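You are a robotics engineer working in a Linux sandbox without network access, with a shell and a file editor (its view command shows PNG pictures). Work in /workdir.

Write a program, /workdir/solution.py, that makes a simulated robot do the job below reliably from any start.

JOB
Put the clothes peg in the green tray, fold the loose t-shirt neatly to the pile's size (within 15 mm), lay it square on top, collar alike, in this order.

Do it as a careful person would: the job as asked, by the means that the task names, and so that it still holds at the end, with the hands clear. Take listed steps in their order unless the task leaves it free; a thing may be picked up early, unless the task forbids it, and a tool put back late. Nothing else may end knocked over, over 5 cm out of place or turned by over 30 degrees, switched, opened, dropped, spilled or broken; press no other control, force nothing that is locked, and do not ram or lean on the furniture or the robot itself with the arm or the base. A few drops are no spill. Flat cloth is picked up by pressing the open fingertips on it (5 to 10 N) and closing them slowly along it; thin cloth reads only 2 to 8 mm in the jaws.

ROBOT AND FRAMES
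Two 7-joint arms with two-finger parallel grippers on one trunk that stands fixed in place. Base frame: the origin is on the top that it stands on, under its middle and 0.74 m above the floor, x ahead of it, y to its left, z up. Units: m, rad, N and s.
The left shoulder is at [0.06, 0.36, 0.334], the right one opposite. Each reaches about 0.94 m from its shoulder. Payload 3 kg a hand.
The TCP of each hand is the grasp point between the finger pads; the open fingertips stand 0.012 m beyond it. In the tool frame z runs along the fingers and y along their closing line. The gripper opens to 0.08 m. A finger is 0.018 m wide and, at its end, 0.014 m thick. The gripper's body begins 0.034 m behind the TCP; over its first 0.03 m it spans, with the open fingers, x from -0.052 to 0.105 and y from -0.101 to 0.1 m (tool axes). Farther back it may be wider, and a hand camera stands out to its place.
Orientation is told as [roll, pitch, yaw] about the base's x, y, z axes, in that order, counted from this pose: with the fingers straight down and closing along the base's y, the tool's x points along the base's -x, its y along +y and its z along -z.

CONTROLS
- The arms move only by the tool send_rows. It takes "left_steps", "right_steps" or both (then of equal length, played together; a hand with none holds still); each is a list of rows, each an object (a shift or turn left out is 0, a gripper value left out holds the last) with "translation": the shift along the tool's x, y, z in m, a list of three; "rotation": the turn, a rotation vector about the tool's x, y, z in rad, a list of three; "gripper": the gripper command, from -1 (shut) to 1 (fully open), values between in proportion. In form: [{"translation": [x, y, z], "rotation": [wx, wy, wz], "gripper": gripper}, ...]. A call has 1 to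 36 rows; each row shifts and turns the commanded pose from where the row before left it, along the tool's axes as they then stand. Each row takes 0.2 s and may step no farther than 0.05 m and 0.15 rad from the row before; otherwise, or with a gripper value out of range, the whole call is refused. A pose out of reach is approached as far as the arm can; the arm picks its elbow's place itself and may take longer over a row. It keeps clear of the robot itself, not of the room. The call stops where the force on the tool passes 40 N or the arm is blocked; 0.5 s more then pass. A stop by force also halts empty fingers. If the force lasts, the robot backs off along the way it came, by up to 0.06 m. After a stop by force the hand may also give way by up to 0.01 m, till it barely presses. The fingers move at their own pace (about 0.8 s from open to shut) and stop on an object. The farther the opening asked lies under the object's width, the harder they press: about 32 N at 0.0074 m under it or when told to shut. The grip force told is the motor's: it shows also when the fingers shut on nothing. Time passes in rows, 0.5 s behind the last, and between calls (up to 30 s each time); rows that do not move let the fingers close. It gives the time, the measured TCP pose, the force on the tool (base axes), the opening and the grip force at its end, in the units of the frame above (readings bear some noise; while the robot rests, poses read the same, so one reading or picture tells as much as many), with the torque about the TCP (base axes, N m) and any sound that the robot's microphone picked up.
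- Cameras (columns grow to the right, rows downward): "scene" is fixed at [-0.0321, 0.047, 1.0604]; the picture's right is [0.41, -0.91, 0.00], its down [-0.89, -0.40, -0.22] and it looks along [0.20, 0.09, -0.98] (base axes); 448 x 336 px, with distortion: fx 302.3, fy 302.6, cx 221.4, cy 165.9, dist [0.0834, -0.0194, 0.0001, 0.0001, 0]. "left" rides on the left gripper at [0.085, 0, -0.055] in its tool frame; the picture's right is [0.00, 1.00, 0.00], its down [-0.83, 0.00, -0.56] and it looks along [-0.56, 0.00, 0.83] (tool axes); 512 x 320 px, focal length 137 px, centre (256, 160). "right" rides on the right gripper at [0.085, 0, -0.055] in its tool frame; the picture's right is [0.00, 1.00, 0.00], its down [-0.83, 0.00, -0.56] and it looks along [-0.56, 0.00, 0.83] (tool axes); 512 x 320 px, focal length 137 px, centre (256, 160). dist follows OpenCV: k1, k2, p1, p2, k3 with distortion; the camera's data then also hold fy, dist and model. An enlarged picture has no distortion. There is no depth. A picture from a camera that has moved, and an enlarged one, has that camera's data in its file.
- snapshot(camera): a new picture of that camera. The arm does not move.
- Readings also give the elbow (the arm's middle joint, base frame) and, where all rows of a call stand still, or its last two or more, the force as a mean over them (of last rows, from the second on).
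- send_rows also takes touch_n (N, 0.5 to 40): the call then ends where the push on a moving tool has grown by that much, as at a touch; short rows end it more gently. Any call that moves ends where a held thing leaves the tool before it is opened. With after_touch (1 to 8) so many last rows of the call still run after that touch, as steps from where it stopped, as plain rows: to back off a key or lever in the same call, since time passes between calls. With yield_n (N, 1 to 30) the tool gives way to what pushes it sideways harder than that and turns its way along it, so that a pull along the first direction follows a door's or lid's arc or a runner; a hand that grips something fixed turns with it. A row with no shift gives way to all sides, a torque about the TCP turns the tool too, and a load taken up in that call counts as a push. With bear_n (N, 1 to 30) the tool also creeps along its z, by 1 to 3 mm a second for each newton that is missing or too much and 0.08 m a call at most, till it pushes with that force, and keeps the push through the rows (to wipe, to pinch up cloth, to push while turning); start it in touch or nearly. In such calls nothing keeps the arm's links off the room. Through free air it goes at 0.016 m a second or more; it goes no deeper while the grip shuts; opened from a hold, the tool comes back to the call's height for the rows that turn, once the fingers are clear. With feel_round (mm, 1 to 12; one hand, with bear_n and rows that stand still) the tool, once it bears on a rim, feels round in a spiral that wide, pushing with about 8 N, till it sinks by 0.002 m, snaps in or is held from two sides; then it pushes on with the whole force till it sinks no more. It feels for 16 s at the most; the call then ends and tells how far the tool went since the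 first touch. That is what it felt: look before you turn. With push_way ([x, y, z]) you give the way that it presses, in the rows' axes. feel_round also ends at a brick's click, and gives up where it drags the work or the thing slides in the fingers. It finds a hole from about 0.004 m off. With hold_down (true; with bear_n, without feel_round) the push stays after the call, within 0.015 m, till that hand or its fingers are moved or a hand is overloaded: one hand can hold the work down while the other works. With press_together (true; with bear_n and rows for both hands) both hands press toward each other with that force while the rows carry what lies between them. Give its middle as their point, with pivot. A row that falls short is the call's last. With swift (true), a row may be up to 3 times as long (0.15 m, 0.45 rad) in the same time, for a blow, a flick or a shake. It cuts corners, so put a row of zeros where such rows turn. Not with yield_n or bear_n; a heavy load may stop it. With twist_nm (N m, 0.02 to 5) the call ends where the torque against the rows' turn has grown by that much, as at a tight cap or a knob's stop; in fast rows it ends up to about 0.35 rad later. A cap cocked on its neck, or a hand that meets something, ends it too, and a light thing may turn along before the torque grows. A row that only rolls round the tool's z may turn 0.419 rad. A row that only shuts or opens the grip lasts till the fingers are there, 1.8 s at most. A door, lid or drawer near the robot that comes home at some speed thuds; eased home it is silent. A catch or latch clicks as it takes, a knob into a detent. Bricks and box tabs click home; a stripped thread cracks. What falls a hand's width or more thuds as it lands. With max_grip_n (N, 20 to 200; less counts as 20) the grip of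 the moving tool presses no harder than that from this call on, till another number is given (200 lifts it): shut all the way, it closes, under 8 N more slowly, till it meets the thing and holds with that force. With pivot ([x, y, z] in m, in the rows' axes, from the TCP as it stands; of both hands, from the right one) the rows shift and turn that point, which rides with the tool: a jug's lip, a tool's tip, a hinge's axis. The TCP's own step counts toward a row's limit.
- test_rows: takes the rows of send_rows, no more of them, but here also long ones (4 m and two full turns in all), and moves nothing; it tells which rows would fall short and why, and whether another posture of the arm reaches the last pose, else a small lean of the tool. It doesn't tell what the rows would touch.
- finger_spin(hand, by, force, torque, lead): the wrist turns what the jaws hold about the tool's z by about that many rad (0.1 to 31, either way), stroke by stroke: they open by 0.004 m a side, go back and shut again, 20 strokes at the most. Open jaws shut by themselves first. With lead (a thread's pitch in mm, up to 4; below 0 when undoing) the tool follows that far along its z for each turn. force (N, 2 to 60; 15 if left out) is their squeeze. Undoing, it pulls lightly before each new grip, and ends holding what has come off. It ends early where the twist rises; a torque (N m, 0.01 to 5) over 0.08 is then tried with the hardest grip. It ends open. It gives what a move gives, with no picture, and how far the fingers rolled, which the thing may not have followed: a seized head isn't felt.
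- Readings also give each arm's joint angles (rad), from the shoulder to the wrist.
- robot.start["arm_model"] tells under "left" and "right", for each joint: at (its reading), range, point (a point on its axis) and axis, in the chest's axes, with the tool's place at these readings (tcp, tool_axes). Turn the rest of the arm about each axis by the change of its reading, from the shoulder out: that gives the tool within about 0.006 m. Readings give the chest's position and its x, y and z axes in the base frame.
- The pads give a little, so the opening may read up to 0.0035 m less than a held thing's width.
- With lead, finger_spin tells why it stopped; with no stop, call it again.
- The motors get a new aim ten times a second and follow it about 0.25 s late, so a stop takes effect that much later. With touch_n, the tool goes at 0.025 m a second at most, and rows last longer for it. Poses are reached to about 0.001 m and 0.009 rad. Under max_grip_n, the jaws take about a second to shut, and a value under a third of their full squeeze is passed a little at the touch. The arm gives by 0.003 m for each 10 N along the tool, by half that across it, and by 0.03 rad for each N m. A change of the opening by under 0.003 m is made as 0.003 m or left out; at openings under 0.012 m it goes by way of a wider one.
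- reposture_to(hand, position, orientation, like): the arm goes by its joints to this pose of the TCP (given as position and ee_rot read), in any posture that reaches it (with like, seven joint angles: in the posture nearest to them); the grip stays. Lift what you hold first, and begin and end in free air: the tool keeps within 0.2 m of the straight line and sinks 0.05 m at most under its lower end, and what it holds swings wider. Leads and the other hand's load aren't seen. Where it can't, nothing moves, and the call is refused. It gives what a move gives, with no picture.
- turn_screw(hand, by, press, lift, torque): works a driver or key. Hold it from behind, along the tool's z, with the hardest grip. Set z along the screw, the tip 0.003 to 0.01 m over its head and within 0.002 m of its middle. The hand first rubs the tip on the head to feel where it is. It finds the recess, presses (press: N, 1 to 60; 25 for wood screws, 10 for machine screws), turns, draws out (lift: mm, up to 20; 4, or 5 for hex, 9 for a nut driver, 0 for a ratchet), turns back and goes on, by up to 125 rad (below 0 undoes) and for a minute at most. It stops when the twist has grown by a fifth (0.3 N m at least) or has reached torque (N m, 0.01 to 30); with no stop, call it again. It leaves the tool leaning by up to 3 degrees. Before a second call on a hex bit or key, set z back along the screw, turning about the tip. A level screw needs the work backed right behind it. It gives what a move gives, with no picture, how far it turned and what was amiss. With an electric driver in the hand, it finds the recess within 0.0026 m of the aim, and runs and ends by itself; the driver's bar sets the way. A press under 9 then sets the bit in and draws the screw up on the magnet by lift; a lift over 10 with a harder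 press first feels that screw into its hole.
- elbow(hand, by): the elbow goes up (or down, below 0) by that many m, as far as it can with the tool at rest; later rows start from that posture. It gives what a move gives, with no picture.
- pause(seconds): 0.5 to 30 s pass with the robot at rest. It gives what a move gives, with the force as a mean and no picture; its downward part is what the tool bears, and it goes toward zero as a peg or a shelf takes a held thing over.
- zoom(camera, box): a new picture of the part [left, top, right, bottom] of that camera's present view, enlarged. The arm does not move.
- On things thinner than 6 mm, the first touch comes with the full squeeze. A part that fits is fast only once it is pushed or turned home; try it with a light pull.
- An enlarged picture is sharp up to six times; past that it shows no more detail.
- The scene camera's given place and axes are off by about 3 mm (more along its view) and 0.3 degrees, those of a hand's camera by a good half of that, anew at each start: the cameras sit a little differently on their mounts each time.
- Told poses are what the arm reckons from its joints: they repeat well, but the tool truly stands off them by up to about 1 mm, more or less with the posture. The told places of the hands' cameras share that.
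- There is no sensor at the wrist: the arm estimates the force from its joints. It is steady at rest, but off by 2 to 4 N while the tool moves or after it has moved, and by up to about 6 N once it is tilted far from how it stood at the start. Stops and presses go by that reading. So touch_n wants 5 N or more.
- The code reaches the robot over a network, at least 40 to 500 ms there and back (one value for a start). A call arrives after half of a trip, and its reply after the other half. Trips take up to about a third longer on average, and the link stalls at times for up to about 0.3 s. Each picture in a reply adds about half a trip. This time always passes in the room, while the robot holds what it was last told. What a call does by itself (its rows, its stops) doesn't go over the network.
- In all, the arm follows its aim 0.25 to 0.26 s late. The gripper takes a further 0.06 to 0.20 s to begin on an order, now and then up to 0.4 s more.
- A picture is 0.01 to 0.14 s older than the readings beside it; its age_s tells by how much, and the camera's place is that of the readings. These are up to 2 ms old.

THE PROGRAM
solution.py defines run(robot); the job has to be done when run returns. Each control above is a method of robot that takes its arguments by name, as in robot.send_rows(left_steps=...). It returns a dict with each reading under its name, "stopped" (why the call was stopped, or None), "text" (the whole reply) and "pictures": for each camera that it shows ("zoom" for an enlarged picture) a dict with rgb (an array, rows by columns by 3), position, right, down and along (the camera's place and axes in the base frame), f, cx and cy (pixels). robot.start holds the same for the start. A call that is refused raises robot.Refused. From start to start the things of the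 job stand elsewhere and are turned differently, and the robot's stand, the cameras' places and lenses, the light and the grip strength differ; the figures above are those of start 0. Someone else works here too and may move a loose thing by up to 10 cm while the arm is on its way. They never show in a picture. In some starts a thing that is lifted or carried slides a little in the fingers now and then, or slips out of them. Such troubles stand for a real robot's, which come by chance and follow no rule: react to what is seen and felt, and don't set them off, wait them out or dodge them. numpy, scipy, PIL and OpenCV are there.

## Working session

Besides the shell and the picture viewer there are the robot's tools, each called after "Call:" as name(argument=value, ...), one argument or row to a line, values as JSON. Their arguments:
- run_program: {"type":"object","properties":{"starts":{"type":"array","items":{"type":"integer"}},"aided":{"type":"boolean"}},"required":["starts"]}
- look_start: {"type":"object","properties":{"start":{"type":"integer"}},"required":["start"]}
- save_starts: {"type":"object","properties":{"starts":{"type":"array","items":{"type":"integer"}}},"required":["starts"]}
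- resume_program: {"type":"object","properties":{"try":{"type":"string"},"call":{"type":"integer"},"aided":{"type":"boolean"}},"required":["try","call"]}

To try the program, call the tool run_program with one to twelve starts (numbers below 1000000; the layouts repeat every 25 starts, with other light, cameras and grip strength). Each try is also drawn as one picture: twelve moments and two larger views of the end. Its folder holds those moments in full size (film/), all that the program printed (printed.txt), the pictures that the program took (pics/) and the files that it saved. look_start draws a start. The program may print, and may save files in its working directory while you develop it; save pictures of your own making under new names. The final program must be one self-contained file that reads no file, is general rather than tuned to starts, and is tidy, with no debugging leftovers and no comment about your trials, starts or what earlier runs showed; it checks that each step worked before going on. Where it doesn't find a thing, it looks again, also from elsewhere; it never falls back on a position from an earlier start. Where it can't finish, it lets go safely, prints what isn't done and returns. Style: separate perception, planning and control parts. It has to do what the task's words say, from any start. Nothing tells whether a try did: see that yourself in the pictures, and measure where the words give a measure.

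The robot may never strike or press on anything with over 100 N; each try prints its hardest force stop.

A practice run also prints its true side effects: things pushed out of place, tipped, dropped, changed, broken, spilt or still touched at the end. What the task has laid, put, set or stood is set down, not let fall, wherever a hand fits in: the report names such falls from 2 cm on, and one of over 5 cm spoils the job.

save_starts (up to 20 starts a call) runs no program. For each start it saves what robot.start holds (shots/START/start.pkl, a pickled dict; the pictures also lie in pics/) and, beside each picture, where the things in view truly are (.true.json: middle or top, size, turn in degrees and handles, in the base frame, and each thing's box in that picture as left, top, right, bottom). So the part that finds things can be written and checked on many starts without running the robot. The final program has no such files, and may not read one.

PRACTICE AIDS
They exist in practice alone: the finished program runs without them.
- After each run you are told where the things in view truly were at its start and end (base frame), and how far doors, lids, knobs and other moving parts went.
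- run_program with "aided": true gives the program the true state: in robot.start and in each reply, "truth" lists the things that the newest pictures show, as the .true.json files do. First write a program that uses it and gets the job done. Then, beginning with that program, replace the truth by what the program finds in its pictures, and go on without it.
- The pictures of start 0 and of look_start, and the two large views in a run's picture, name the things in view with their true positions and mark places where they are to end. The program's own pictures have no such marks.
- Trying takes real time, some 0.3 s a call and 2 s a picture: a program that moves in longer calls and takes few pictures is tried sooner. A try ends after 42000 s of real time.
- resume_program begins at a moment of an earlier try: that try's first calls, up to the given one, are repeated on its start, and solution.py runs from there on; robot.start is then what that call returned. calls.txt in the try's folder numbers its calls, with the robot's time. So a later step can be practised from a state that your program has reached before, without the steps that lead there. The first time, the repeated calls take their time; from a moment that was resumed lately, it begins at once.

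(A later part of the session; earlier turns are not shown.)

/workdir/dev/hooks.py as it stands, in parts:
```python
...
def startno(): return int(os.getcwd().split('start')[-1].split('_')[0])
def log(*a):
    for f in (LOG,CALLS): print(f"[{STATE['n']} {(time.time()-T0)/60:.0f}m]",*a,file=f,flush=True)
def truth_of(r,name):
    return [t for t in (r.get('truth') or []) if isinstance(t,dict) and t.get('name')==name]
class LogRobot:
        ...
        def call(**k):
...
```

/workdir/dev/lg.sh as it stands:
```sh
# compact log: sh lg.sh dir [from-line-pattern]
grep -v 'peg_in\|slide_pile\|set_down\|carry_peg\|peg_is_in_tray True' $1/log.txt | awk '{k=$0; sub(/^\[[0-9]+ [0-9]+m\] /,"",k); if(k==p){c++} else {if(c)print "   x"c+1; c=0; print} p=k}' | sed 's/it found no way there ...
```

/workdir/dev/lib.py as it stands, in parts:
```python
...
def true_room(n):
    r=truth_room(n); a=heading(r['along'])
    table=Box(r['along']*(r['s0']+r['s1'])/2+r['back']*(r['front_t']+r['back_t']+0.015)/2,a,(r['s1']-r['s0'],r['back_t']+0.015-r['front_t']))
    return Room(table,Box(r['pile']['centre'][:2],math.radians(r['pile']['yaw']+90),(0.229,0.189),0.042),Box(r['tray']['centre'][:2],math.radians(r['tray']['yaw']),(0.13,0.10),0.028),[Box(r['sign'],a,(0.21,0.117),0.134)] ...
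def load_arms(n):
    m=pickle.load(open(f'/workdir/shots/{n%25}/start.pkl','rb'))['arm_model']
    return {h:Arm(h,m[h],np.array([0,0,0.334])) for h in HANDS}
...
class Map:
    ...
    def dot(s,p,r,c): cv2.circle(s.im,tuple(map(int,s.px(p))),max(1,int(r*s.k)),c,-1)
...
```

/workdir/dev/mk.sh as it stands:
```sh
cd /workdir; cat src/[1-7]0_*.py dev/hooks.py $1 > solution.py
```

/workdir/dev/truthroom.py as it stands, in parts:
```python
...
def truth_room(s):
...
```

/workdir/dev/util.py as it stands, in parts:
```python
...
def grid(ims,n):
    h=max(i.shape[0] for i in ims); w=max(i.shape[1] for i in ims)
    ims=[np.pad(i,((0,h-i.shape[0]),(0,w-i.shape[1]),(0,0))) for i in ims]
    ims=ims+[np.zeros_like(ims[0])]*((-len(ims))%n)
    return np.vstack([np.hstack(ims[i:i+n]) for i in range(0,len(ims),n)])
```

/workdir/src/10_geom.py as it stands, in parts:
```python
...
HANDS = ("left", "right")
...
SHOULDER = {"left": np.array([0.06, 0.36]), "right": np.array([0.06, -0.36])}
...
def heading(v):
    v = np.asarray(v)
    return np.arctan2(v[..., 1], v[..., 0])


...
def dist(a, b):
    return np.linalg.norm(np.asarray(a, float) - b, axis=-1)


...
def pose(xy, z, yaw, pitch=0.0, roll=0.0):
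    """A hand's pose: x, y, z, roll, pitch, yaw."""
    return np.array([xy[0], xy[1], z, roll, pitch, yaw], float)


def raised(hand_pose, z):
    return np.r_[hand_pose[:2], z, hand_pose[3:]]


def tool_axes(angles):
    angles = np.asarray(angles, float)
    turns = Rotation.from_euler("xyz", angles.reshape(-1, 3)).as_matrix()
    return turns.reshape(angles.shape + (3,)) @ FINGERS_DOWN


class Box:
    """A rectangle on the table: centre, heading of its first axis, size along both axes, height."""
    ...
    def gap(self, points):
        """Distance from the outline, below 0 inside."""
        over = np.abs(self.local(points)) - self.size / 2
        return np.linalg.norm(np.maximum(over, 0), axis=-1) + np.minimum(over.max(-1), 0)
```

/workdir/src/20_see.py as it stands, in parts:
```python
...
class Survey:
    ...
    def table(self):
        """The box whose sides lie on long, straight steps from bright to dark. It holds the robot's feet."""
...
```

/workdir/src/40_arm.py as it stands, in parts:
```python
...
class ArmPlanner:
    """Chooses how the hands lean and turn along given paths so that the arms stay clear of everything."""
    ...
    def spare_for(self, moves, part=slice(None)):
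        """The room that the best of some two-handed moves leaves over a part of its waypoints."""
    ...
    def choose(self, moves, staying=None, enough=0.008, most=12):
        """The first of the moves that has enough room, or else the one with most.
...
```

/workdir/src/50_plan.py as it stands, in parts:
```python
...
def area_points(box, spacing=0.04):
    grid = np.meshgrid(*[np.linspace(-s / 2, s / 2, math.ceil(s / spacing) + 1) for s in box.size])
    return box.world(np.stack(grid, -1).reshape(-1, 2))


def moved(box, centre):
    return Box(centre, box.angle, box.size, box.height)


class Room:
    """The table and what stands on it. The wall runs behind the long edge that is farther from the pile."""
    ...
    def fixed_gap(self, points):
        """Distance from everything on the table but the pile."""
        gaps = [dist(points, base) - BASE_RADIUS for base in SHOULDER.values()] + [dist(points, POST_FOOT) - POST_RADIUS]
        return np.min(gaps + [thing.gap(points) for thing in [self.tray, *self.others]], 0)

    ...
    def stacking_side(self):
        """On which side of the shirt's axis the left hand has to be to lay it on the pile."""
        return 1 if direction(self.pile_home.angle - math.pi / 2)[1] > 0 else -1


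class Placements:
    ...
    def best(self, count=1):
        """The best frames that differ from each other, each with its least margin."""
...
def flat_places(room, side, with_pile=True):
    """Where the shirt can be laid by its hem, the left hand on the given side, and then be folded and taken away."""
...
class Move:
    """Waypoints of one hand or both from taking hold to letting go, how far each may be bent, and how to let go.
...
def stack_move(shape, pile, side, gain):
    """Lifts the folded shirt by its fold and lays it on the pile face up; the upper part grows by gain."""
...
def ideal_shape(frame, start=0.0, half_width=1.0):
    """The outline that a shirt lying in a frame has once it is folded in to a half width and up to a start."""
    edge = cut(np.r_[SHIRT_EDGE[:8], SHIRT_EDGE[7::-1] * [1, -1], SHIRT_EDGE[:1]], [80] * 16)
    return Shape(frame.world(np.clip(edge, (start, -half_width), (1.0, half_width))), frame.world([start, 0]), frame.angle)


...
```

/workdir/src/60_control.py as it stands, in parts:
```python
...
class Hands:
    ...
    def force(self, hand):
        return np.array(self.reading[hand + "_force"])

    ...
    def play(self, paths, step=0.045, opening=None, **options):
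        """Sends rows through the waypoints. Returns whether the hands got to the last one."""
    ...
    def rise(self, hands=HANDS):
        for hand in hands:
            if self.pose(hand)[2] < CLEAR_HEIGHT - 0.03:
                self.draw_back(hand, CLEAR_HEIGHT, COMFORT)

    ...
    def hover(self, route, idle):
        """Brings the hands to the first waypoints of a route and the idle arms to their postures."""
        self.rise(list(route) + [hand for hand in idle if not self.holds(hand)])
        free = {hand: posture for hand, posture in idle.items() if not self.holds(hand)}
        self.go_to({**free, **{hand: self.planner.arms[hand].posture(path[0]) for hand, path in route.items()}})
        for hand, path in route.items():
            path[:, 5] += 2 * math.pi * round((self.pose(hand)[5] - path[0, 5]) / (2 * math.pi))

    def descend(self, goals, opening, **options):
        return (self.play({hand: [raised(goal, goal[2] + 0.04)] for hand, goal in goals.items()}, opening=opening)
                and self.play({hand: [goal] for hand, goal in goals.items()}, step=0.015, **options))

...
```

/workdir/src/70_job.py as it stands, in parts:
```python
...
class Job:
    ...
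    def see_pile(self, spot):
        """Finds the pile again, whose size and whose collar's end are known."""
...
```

```bash
cd /tmp/fake; for n in 4 21; do grep 'route' 999_start$n/calllog.txt | head -9 | tail -5; done;  grep 'peg_in\|carry_peg' 999_start4/log.txt | head -4; for n in 1 11 17 18 23 3; do echo == $n; grep -B4 -m1 '! fold_and_stack' 999_start$n/calllog.txt | grep route; done; echo; grep -B3 -m1 'choose FAILED' 999_start5/calllog.txt | grep route
```

```text
    route choose arms@1/6:-0.076 r.sign@4/6:0.003
    route choose arms@3/6:-0.077 r.reach@2/6:-0.004
    route choose arms@1/6:-0.096 r.sign@6/6:0.002
    route choose arms@1/6:-0.081 r.sign@4/6:0.001
    route choose arms@2/6:-0.086 r.sign@5/6:0.000
    route choose arms@2/6:-0.075 r.sign@4/6:-0.006
    route choose arms@2/6:-0.085 r.sign@4/6:-0.019
    route choose arms@3/6:-0.088 r.sign@5/6:-0.015
    route choose arms@3/6:-0.099 r.sign@4/6:-0.018
    route choose arms@3/6:-0.065 r.sign@5/6:-0.006
[25 0m] < peg_in Box([ 0.284 -0.056],45,[0.074 0.011])
[25 0m] > carry_peg  Box([ 0.284 -0.056],45,[0.074 0.011]) Box([ 0.638 -0.353],109,[0.132 0.103])
[25 0m] ! carry_peg there is no room for the arms to make a move
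[27 0m] > carry_peg  Box([ 0.284 -0.056],45,[0.074 0.011]) Box([ 0.36 -0.05],0,[0.074 0.011])
== 1
    route choose l.reach@7/9:-0.091 l.obase@9/9:-0.038
    route choose l.reach@7/9:-0.086 l.obase@9/9:-0.021
    route choose l.reach@7/9:-0.092 l.obase@7/9:-0.019
== 11
    route choose r.reach@7/12:-0.024 arms@1/12:-0.007
    route choose r.reach@7/12:-0.020 arms@2/12:0.001
    route choose r.limit@12/12:-0.384 r.reach@7/12:-0.023
== 17
    route refit arms@1/6:-0.028
== 18
    route refit arms@1/6:-0.018
== 23
    route choose r.limit@1/5:-0.081 r.base@1/5:-0.061
    route choose l.obase@1/5:-0.018 arms@1/5:0.007
== 3
    route refit arms@1/6:-0.019

    route choose l.reach@1/5:-0.057 l.limit@1/5:-0.031
    route choose r.reach@2/5:-0.197 r.obase@1/5:-0.099
```

```bash
cd /tmp/fake; grep -B26 -m1 '! fold_and_stack' 999_start17/calllog.txt | cut -c1-190 | sed 's/F=.*J=/J=/'
```

```text
    right p=[0.432 0.256 0.2  ] rot=[ 0.301 -0.164  1.07 ] J=[ 0.786  0.613  0.224  1.598  0.257  0.831 -0.297]
#155 reposture_to right cpu 0.0 real 0.0s t=None
    right p=[ 0.447 -0.524  0.3  ] rot=[ 0.   0.  -0.4] J=[-0.4   -0.347  0.     2.528 -0.     0.961  0.   ]
#156 reposture_to left cpu 0.0 real 0.0s t=None
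    left p=[0.404 0.157 0.407] rot=[-0.     0.25  -0.533] J=[ 0.533 -0.337  0.     2.197 -0.     1.532 -0.   ]
#157 snapshot left cpu 0.0 real 0.0s t=None
#158 zoom left cpu 0.0 real 0.0s t=None
[158 1m] cloth Cloth([0.37  0.179],area 0.075,print False,whole True) hem None
[158 1m] shape Shape(Box([0.218 0.025],45,[0. 0.])) neck [430  -2] ends [0 0 1 0 1] [425 427 422 429 422] edges [85 86 85 88 89 89 92 93 93] [-82 -84 -86 -86 -86 -89 -91 -92 -92]
[158 1m] < strip_fault 0.004
[158 1m] choose [0.008] 1 {'left': ([0.173, 0.087], [0.455, 0.369]), 'right': ([0.278, -0.018], [0.56, 0.265])}
#159 reposture_to left cpu 0.7 real 0.0s t=None
    left p=[0.141 0.119 0.13 ] rot=[ 0.155  0.325 -0.569] J=[ 1.243 -0.265 -0.031  2.941  0.08   0.819  0.555]
#160 reposture_to right cpu 0.0 real 0.0s t=None
    right p=[ 0.311 -0.05   0.13 ] rot=[-0.193 -0.     1.829] J=[ 0.762 -0.036  0.087  2.808 -0.466  0.233 -0.533]
#161 send_rows 4 cpu 0.0 real 0.0s t=None
    left p=[0.173 0.087 0.057] rot=[ 0.     0.213 -0.624] J=[ 1.262  0.079 -0.068  2.899  0.342  0.362  0.237]
    right p=[ 0.278 -0.018  0.057] rot=[ 0.    -0.189  2.092] J=[ 0.517  0.273  0.481  2.714  0.414  0.11  -1.524]
#162 send_rows 3 cpu 0.0 real 0.0s t=None
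    left p=[0.173 0.087 0.017] rot=[ 0.     0.212 -0.625] J=[1.221 0.259 0.015 2.849 0.518 0.239 0.096]
    right p=[ 0.278 -0.018  0.017] rot=[ 0.    -0.188  2.091] J=[ 0.557  0.428  0.427  2.674  0.383 -0.004 -1.531]
#163 send_rows 5 cpu 0.0 real 0.0s t=None
    left p=[0.173 0.087 0.016] rot=[ 0.     0.212 -0.625] J=[1.221 0.261 0.016 2.848 0.519 0.238 0.094]
    right p=[ 0.278 -0.018  0.016] rot=[ 0.    -0.188  2.091] J=[ 0.558  0.429  0.427  2.674  0.383 -0.005 -1.531]
[163 1m] shut {'left': 0.004, 'right': 0.004}
    route refit arms@1/6:-0.028
[163 1m] ! fold_and_stack there is no room for the arms to make a move
```

```bash
cd /workdir/dev; cat > st.py <<'E'
from lib import *
from multiprocessing import Pool
def one(n):
    room=true_room(n); P=ArmPlanner(load_arms(n),room); side=room.stacking_side(); home=room.pile; M=Map(room,str(n),400)
    pack=ideal_shape(flat_places(room,side,False).best()[0][0],0.21,0.09)
    for x in np.arange(0.2,0.62,0.04):
        for y in np.arange(-0.6,-0.15,0.04):
            room.pile=moved(home,(x,y)); g=room.fixed_gap(area_points(room.pile)).min()
            if room.table.gap(room.pile.centre)>-0.09 or dist((x,y),SHOULDER['right'])<0.19: continue
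            sp=P.spare_for([stack_move(pack,room.pile,side,0.015)],slice(-6,None))
            M.dot((x,y),0.013 if g>0 else 0.005,(0,200,0) if sp>0.008 else (0,200,200) if sp>-0.005 else (0,0,200))
    return M.im[30:440,250:]
cv2.imwrite('a.png',grid(Pool(2).map(one,[1,4,15,21,23,24]),3))
E
time OMP_NUM_THREADS=1 python st.py
```

```text
real	1m54.907s
user	3m42.030s
sys	0m0.353s
```

View /workdir/dev/a.png

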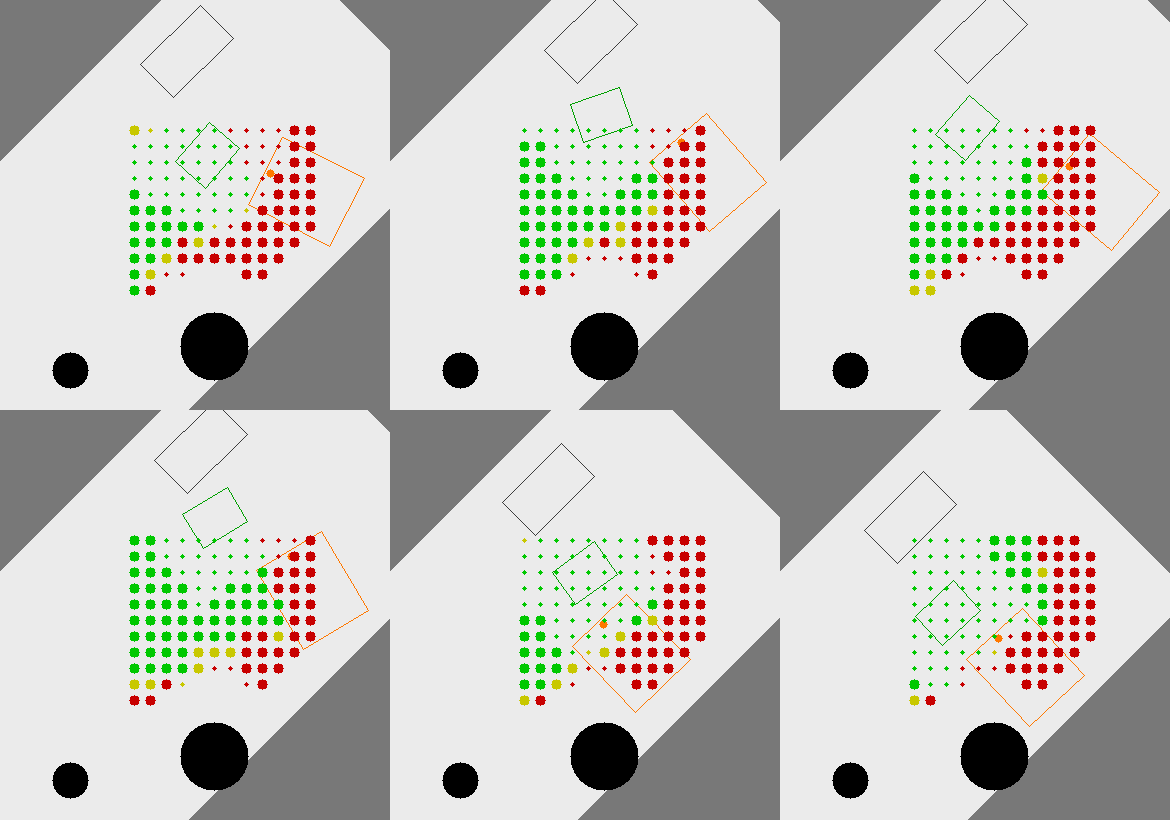

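```bash
cd /workdir/dev; cat >> hooks.py <<'E'
def use_true_room(job):
    sys.path.insert(0,'/workdir/dev'); from truthroom import truth_room
    r=truth_room(startno()); a=heading(r['along'])
    table=Box(r['along']*(r['s0']+r['s1'])/2+r['back']*(r['front_t']+r['back_t']+0.015)/2,a,(r['s1']-r['s0'],r['back_t']+0.015-r['front_t']))
    job.planner.room=Room(table,Box(r['pile']['centre'][:2],math.radians(r['pile']['yaw']+90),(0.229,0.189),0.042),Box(r['tray']['centre'][:2],math.radians(r['tray']['yaw']),(0.13,0.10),0.028),[Box(r['sign'],a,(0.21,0.117),0.134)])
    job.work_spot=job.shirt_spot=np.array(r['heap']['centre'][:2])
E
cat > x1.py <<'E'
def experiment(job):
    use_true_room(job); pile=job.room.pile; H=job.hands; shift=np.array([0.1,-0.1]) if startno()%25==24 else np.array([0.09,0.09])
    job.room.pile=Box(pile.centre,pile.angle,pile.size)
    N={24:8,49:4,74:14,0:8}[startno()]
    moves=[Move({h:[pose(pile.centre,0.054,heading(shift)),pose(pile.centre+shift,0.054,heading(shift))]},[(0,0.5,0)]*2) for h in HANDS]
    m,route,idle=job.planner.choose(moves); H.hover(route,idle); (h,p),=route.items()
    H.descend({h:raised(p[1],0.05)},0.075,touch_n=5); log(H.pose(h),H.force(h))
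    z=H.pose(h)[2]; H.play({h:[raised(p[2],z)]},step=0.012,bear_n=N); log(H.pose(h),H.force(h)); H.rise()
    job.room.pile=pile; job.see_pile(pile.centre+shift)
E
sh mk.sh dev/x1.py
```

```text
(no output)
```

Call:
run_program(
  starts=[24,49,74],
  aided=true,
)

```text
start 24: the program ran to its end; ended at 17 s after 14 calls; force stops 1, the hardest at 40 N; side effects: none; picture: runs/047_start24/film.png
truly, at the start (base frame, m): clothes peg middle [0.206, 0.084, 0.007], turned -26.0 degrees; green tray top [0.418, -0.244, 0.004], turned 43.0 degrees; orange t-shirt middle [0.16, -0.132, 0.022], its own corners (two of the hem, then the upper outer ends) [[0.152, -0.187, 0.003], [0.157, -0.126, 0.002], [0.23, -0.139, 0.001], [0.04, -0.106, 0.002]], the middle of its top edge [0.156, -0.075, 0.002], 22% lying open; price sign middle [0.657, -0.15, 0.067], turned -45.0 degrees; folded orange t-shirt middle [0.283, -0.438, 0.031], turned -47.0 degrees; folded orange t-shirt middle [0.297, -0.439, 0.01], turned -50.0 degrees; green tray middle [0.418, -0.244, 0.014], turned -47.0 degrees
truly, at the end (base frame, m): clothes peg middle [0.206, 0.084, 0.007], turned -26.0 degrees; green tray top [0.418, -0.244, 0.004], turned 43.0 degrees; orange t-shirt middle [0.16, -0.132, 0.022], its own corners (two of the hem, then the upper outer ends) [[0.152, -0.187, 0.003], [0.157, -0.126, 0.002], [0.23, -0.139, 0.001], [0.04, -0.106, 0.002]], the middle of its top edge [0.156, -0.075, 0.002], 22% lying open

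start 49: the program ran to its end; ended at 34 s after 19 calls; force stops 0; side effects: none; picture: runs/047_start49/film.png
truly, at the start (base frame, m): clothes peg middle [0.206, 0.084, 0.007], turned -26.0 degrees; green tray top [0.418, -0.244, 0.004], turned 43.0 degrees; orange t-shirt middle [0.16, -0.132, 0.022], its own corners (two of the hem, then the upper outer ends) [[0.152, -0.187, 0.003], [0.158, -0.126, 0.002], [0.23, -0.139, 0.001], [0.04, -0.106, 0.002]], the middle of its top edge [0.156, -0.075, 0.002], 22% lying open; folded orange t-shirt middle [0.283, -0.438, 0.031], turned -47.0 degrees; folded orange t-shirt middle [0.298, -0.439, 0.01], turned -50.0 degrees; price sign middle [0.657, -0.149, 0.067], turned -45.0 degrees; green tray middle [0.418, -0.244, 0.014], turned -47.0 degrees
truly, at the end (base frame, m): clothes peg middle [0.206, 0.084, 0.007], turned -26.0 degrees; green tray top [0.418, -0.244, 0.004], turned 43.0 degrees; orange t-shirt middle [0.16, -0.132, 0.022], its own corners (two of the hem, then the upper outer ends) [[0.152, -0.187, 0.003], [0.158, -0.126, 0.002], [0.23, -0.139, 0.001], [0.04, -0.106, 0.002]], the middle of its top edge [0.156, -0.075, 0.002], 22% lying open; folded orange t-shirt middle [0.281, -0.442, 0.031], turned -44.0 degrees; folded orange t-shirt middle [0.292, -0.438, 0.01], turned -46.0 degrees; green tray middle [0.418, -0.244, 0.014], turned -47.0 degrees

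start 74: the program ran to its end; ended at 28 s after 14 calls; force stops 1, the hardest at 40 N; side effects: none; picture: runs/047_start74/film.png
truly, at the start (base frame, m): clothes peg middle [0.206, 0.084, 0.007], turned -26.0 degrees; green tray top [0.418, -0.244, 0.004], turned 43.0 degrees; orange t-shirt middle [0.16, -0.132, 0.022], its own corners (two of the hem, then the upper outer ends) [[0.152, -0.187, 0.003], [0.157, -0.126, 0.002], [0.23, -0.139, 0.001], [0.04, -0.106, 0.002]], the middle of its top edge [0.156, -0.075, 0.002], 22% lying open; price sign middle [0.657, -0.15, 0.067], turned -45.0 degrees; folded orange t-shirt middle [0.283, -0.438, 0.031], turned -47.0 degrees; green tray middle [0.418, -0.244, 0.014], turned -47.0 degrees; folded orange t-shirt middle [0.297, -0.439, 0.01], turned -50.0 degrees
truly, at the end (base frame, m): clothes peg middle [0.206, 0.084, 0.007], turned -26.0 degrees; green tray top [0.418, -0.244, 0.004], turned 43.0 degrees; orange t-shirt middle [0.16, -0.132, 0.022], its own corners (two of the hem, then the upper outer ends) [[0.152, -0.187, 0.003], [0.157, -0.126, 0.002], [0.23, -0.139, 0.001], [0.04, -0.106, 0.002]], the middle of its top edge [0.156, -0.075, 0.002], 22% lying open
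```

```bash
cd /workdir; for d in runs/047*; do W=200 sh dev/lg.sh $d; done
```

```text
[0 0m] choose [-.153, .02] 2 {R: ([.283, -.438], [.383, -.538])}
[4 0m] STOPPED send_rows stopped in row 3 (R hand): the force on the tool changed by as much as was asked; 
[4 0m] [ .284 -.438 .054 . .494 -.52 ] [ 4.1 -.6 2.5]
[5 0m] STOPPED send_rows stopped in row 4 (R hand): the force on the tool passed its limit at 40 N (the readings are from after the stop); 
[5 0m] [ .297 -.451 .054 . .48 -.522] [4.5 .1 1.8]
[12 0m] < see_pile Box([ .29 -.443],42,[.224 .194])
[14 0m] END
[0 0m] choose [-.153, .02] 2 {R: ([.283, -.438], [.383, -.538])}
[4 0m] STOPPED send_rows stopped in row 3 (R hand): the force on the tool changed by as much as was asked; 
[4 0m] [ .284 -.439 .053 . .494 -.519] [.6 .7 2.7]
[5 0m] [ .38 -.536 .05 . .347 -.529] [-3.7 5.4 16.1]
[9 0m] < see_pile Box([ .369 -.527],44,[.225 .186])
[11 0m] choose [.024] 1 {R: ([.45, -.612], [.364, -.524])}
[19 1m] < see_pile Box([ .28 -.444],48,[.225 .185])
[19 1m] END
[0 0m] choose [-.156, .019] 2 {R: ([.283, -.438], [.383, -.538])}
[4 0m] STOPPED send_rows stopped in row 3 (R hand): the force on the tool changed by as much as was asked; 
[4 0m] [ .284 -.438 .053 . -.492 2.505] [ 2.5 -.5 3.1]
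[5 0m] STOPPED send_rows stopped in row 4 (R hand): the force on the tool passed its limit at 40 N (the readings are from after the stop); 
[5 0m] [ .3 -.455 .051 . -.438 2.508] [-.1 2.3 8.6]
[12 0m] < see_pile Box([ .292 -.448],42,[.225 .193])
[14 0m] END
```

```bash
cd /workdir/dev; cat > x1.py <<'E'
def experiment(job):
    use_true_room(job); H=job.hands; n=startno(); N={24:5,49:3,23:7}[n]
    for shift,turn in (((0.12,-0.1),0.0),((0.05,0.05),0.2),((-0.17,0.05),-0.2)):
        shift=np.array(shift); pile=job.room.pile; job.room.pile=Box(pile.centre,pile.angle,pile.size); yaw=heading(pile.centre-SHOULDER['right'])
        moves=[Move({'right':[pose(pile.centre,0.054,yaw),pose(pile.centre+shift,0.054,yaw+turn)]},[(0,0.5,0)]*2)]
        m,route,idle=job.planner.choose(moves); H.hover(route,idle); (h,p),=route.items(); p[2,3:5]=p[1,3:5]=max(p[1:3,3:5],key=lambda a:abs(a[1]))
        H.descend({h:raised(p[1],0.05)},0.075,touch_n=5); log(H.pose(h),H.force(h))
        z=H.pose(h)[2]; H.play({h:[raised(p[2],z)]},step=0.012,bear_n=N,push_way=(-tool_axes(H.pose(h)[3:])[2]).tolist()); log(H.pose(h),H.force(h)); H.rise()
        job.room.pile=pile; job.see_pile(pile.centre+shift); log([(t['centre'],t['yaw']) for t in truth_of(H.call('snapshot',camera='right'),'folded orange t-shirt')])
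E
sh mk.sh dev/x1.py
```

```text
(no output)
```

Call:
run_program(
  starts=[24,49,23],
  aided=true,
)

```text
start 24: the program ran to its end; ended at 39 s after 29 calls; force stops 0; side effects: none; picture: runs/048_start24/film.png
truly, at the start (base frame, m): clothes peg middle [0.206, 0.084, 0.007], turned -26.0 degrees; green tray top [0.418, -0.244, 0.004], turned 43.0 degrees; orange t-shirt middle [0.16, -0.132, 0.022], its own corners (two of the hem, then the upper outer ends) [[0.152, -0.187, 0.003], [0.157, -0.126, 0.002], [0.23, -0.139, 0.001], [0.04, -0.106, 0.002]], the middle of its top edge [0.156, -0.075, 0.002], 22% lying open; price sign middle [0.657, -0.15, 0.067], turned -45.0 degrees; folded orange t-shirt middle [0.283, -0.438, 0.031], turned -47.0 degrees; folded orange t-shirt middle [0.297, -0.439, 0.01], turned -50.0 degrees; green tray middle [0.418, -0.244, 0.014], turned -47.0 degrees
truly, at the end (base frame, m): clothes peg middle [0.206, 0.084, 0.007], turned -26.0 degrees; green tray top [0.418, -0.244, 0.004], turned 43.0 degrees; orange t-shirt middle [0.16, -0.132, 0.022], its own corners (two of the hem, then the upper outer ends) [[0.152, -0.187, 0.003], [0.157, -0.126, 0.002], [0.23, -0.139, 0.001], [0.04, -0.106, 0.002]], the middle of its top edge [0.156, -0.075, 0.002], 22% lying open; folded orange t-shirt middle [0.29, -0.434, 0.031], turned -44.0 degrees; folded orange t-shirt middle [0.3, -0.431, 0.01], turned -46.0 degrees; green tray middle [0.418, -0.244, 0.014], turned -47.0 degrees
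Not done ['put the peg in the tray', 'fold the t-shirt neatly and lay it on the pile'] there is no room for the arms to make a move

start 49: the program ran to its end; ended at 50 s after 30 calls; force stops 0; side effects: none; picture: runs/048_start49/film.png
truly, at the start (base frame, m): clothes peg middle [0.206, 0.084, 0.007], turned -26.0 degrees; green tray top [0.418, -0.244, 0.004], turned 43.0 degrees; orange t-shirt middle [0.16, -0.132, 0.022], its own corners (two of the hem, then the upper outer ends) [[0.152, -0.187, 0.003], [0.158, -0.126, 0.002], [0.23, -0.139, 0.001], [0.04, -0.106, 0.002]], the middle of its top edge [0.156, -0.075, 0.002], 22% lying open; folded orange t-shirt middle [0.283, -0.438, 0.031], turned -47.0 degrees; folded orange t-shirt middle [0.298, -0.439, 0.01], turned -50.0 degrees; price sign middle [0.657, -0.149, 0.067], turned -45.0 degrees; green tray middle [0.418, -0.244, 0.014], turned -47.0 degrees
truly, at the end (base frame, m): clothes peg middle [0.206, 0.084, 0.007], turned -26.0 degrees; green tray top [0.418, -0.244, 0.004], turned 43.0 degrees; orange t-shirt middle [0.16, -0.132, 0.022], its own corners (two of the hem, then the upper outer ends) [[0.152, -0.187, 0.003], [0.158, -0.126, 0.002], [0.23, -0.139, 0.001], [0.04, -0.106, 0.002]], the middle of its top edge [0.156, -0.075, 0.002], 22% lying open; folded orange t-shirt middle [0.296, -0.461, 0.031], turned -39.0 degrees; folded orange t-shirt middle [0.309, -0.455, 0.01], turned -42.0 degrees; green tray middle [0.418, -0.244, 0.014], turned -47.0 degrees

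start 23: the program ran to its end; ended at 41 s after 30 calls; force stops 0; side effects: none; picture: runs/048_start23/film.png
truly, at the start (base frame, m): clothes peg middle [0.176, 0.011, 0.007], turned 108.0 degrees; green tray top [0.518, -0.311, 0.004], turned 36.0 degrees; orange t-shirt middle [0.264, -0.181, 0.022], its own corners (two of the hem, then the upper outer ends) [[0.287, -0.232, 0.003], [0.258, -0.177, 0.002], [0.326, -0.149, 0.001], [0.149, -0.225, 0.002]], the middle of its top edge [0.229, -0.135, 0.002], 22% lying open; folded orange t-shirt middle [0.318, -0.427, 0.031], turned -46.0 degrees; folded orange t-shirt middle [0.333, -0.426, 0.01], turned -49.0 degrees; price sign middle [0.727, -0.22, 0.067], turned -45.0 degrees; green tray middle [0.518, -0.311, 0.014], turned -54.0 degrees
truly, at the end (base frame, m): clothes peg middle [0.176, 0.011, 0.007], turned 108.0 degrees; green tray top [0.521, -0.305, 0.004], turned 39.0 degrees; orange t-shirt middle [0.264, -0.181, 0.022], its own corners (two of the hem, then the upper outer ends) [[0.287, -0.232, 0.003], [0.258, -0.177, 0.002], [0.326, -0.149, 0.001], [0.149, -0.225, 0.002]], the middle of its top edge [0.229, -0.135, 0.002], 22% lying open; folded orange t-shirt middle [0.287, -0.427, 0.031], turned -48.0 degrees; folded orange t-shirt middle [0.301, -0.427, 0.01], turned -50.0 degrees; green tray middle [0.521, -0.305, 0.014], turned -51.0 degrees
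```

```bash
cd /workdir; for d in runs/048*; do W=100 sh dev/lg.sh $d | grep -v 'choose\|changed by'; done
```

```text
[4 0m] [ .318 -.427 .056 . .414 -.367] [-1. -2.2 -.1]
[5 0m] [ .44 -.527 .051 . .414 -.358] [-2.2 .8 8.8]
[9 0m] < see_pile Box([ .403 -.497],47,[.225 .187])
[10 0m] [([.402, -.497, .031], -44.0), ([.412, -.492, .01], -47.0)]
[13 0m] [ .403 -.497 .052 -.002 -.002 -.38 ] [-2.6 .2 .9]
[14 0m] [ .453 -.448 .049 . .002 -.178] [-2.9 .9 4.1]
[18 1m] < see_pile Box([ .438 -.47 ],54,[.225 .185])
[19 1m] [([.437, -.469, .031], -37.0), ([.442, -.459, .01], -4.0)]
[22 1m] [ .439 -.47 .054 . .501 -.136] [-.2 -1.1 .9]
[23 1m] [ .268 -.419 .051 . .491 -.34 ] [ 1.8 -1.8 9.2]
[27 1m] < see_pile Box([ .289 -.428],43,[.224 .185])
[28 1m] [([.287, -.427, .031], -48.0), ([.301, -.427, .01], -5.0)]
[30 1m] END
[4 0m] [ .283 -.438 .056 -.004 .498 -.417] [ 3.5 .5 -.2]
[5 0m] [ .403 -.539 .054 . .502 -.422] [2.1 1.1 1.3]
[9 0m] < see_pile Box([ .373 -.515],44,[.224 .185])
[10 0m] [([.373, -.517, .031], -47.0), ([.385, -.515, .01], -49.0)]
[13 0m] [ .373 -.515 .052 . .125 -.323] [ 3. -1.3 2.3]
[14 0m] [ .422 -.465 .051 . .127 -.12 ] [-.9 -1. 3.2]
[18 1m] < see_pile Box([ .412 -.479],52,[.224 .184])
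[19 1m] [([.412, -.48, .031], -39.0), ([.42, -.472, .01], -42.0)]
[19 1m] GAVE UP there is no room for the arms to make a move
[29 1m] < see_pile Box([ .29 -.433],47,[.223 .184])
[29 1m] END
[4 0m] [ .283 -.438 .054 . .492 -.501] [ 1.3 .2 -.2]
[5 0m] [ .402 -.538 .054 . .505 -.508] [-.2 1.1 1.4]
[9 0m] < see_pile Box([ .388 -.529],44,[.226 .187])
[10 0m] [([.388, -.528, .031], -47.0), ([.401, -.527, .01], -49.0)]
[13 0m] [ .388 -.53 .053 .002 -.002 -.476] [-.1 -.2 .6]
[14 1m] [ .437 -.479 .052 . . -.274] [.4 1.3 2.1]
[18 1m] < see_pile Box([ .419 -.5 ],50,[.226 .186])
[19 1m] [([.42, -.499, .031], -41.0), ([.431, -.493, .01], -44.0)]
[22 1m] [ .419 -.501 .057 .002 .497 -.27 ] [ .8 1.1 -2. ]
[23 1m] [ .249 -.45 .053 . .503 -.468] [3.7 .2 1.7]
[27 1m] < see_pile Box([ .297 -.463],52,[.225 .187])
[28 1m] [([.296, -.461, .031], -39.0), ([.309, -.455, .01], -42.0)]
[30 1m] END
```

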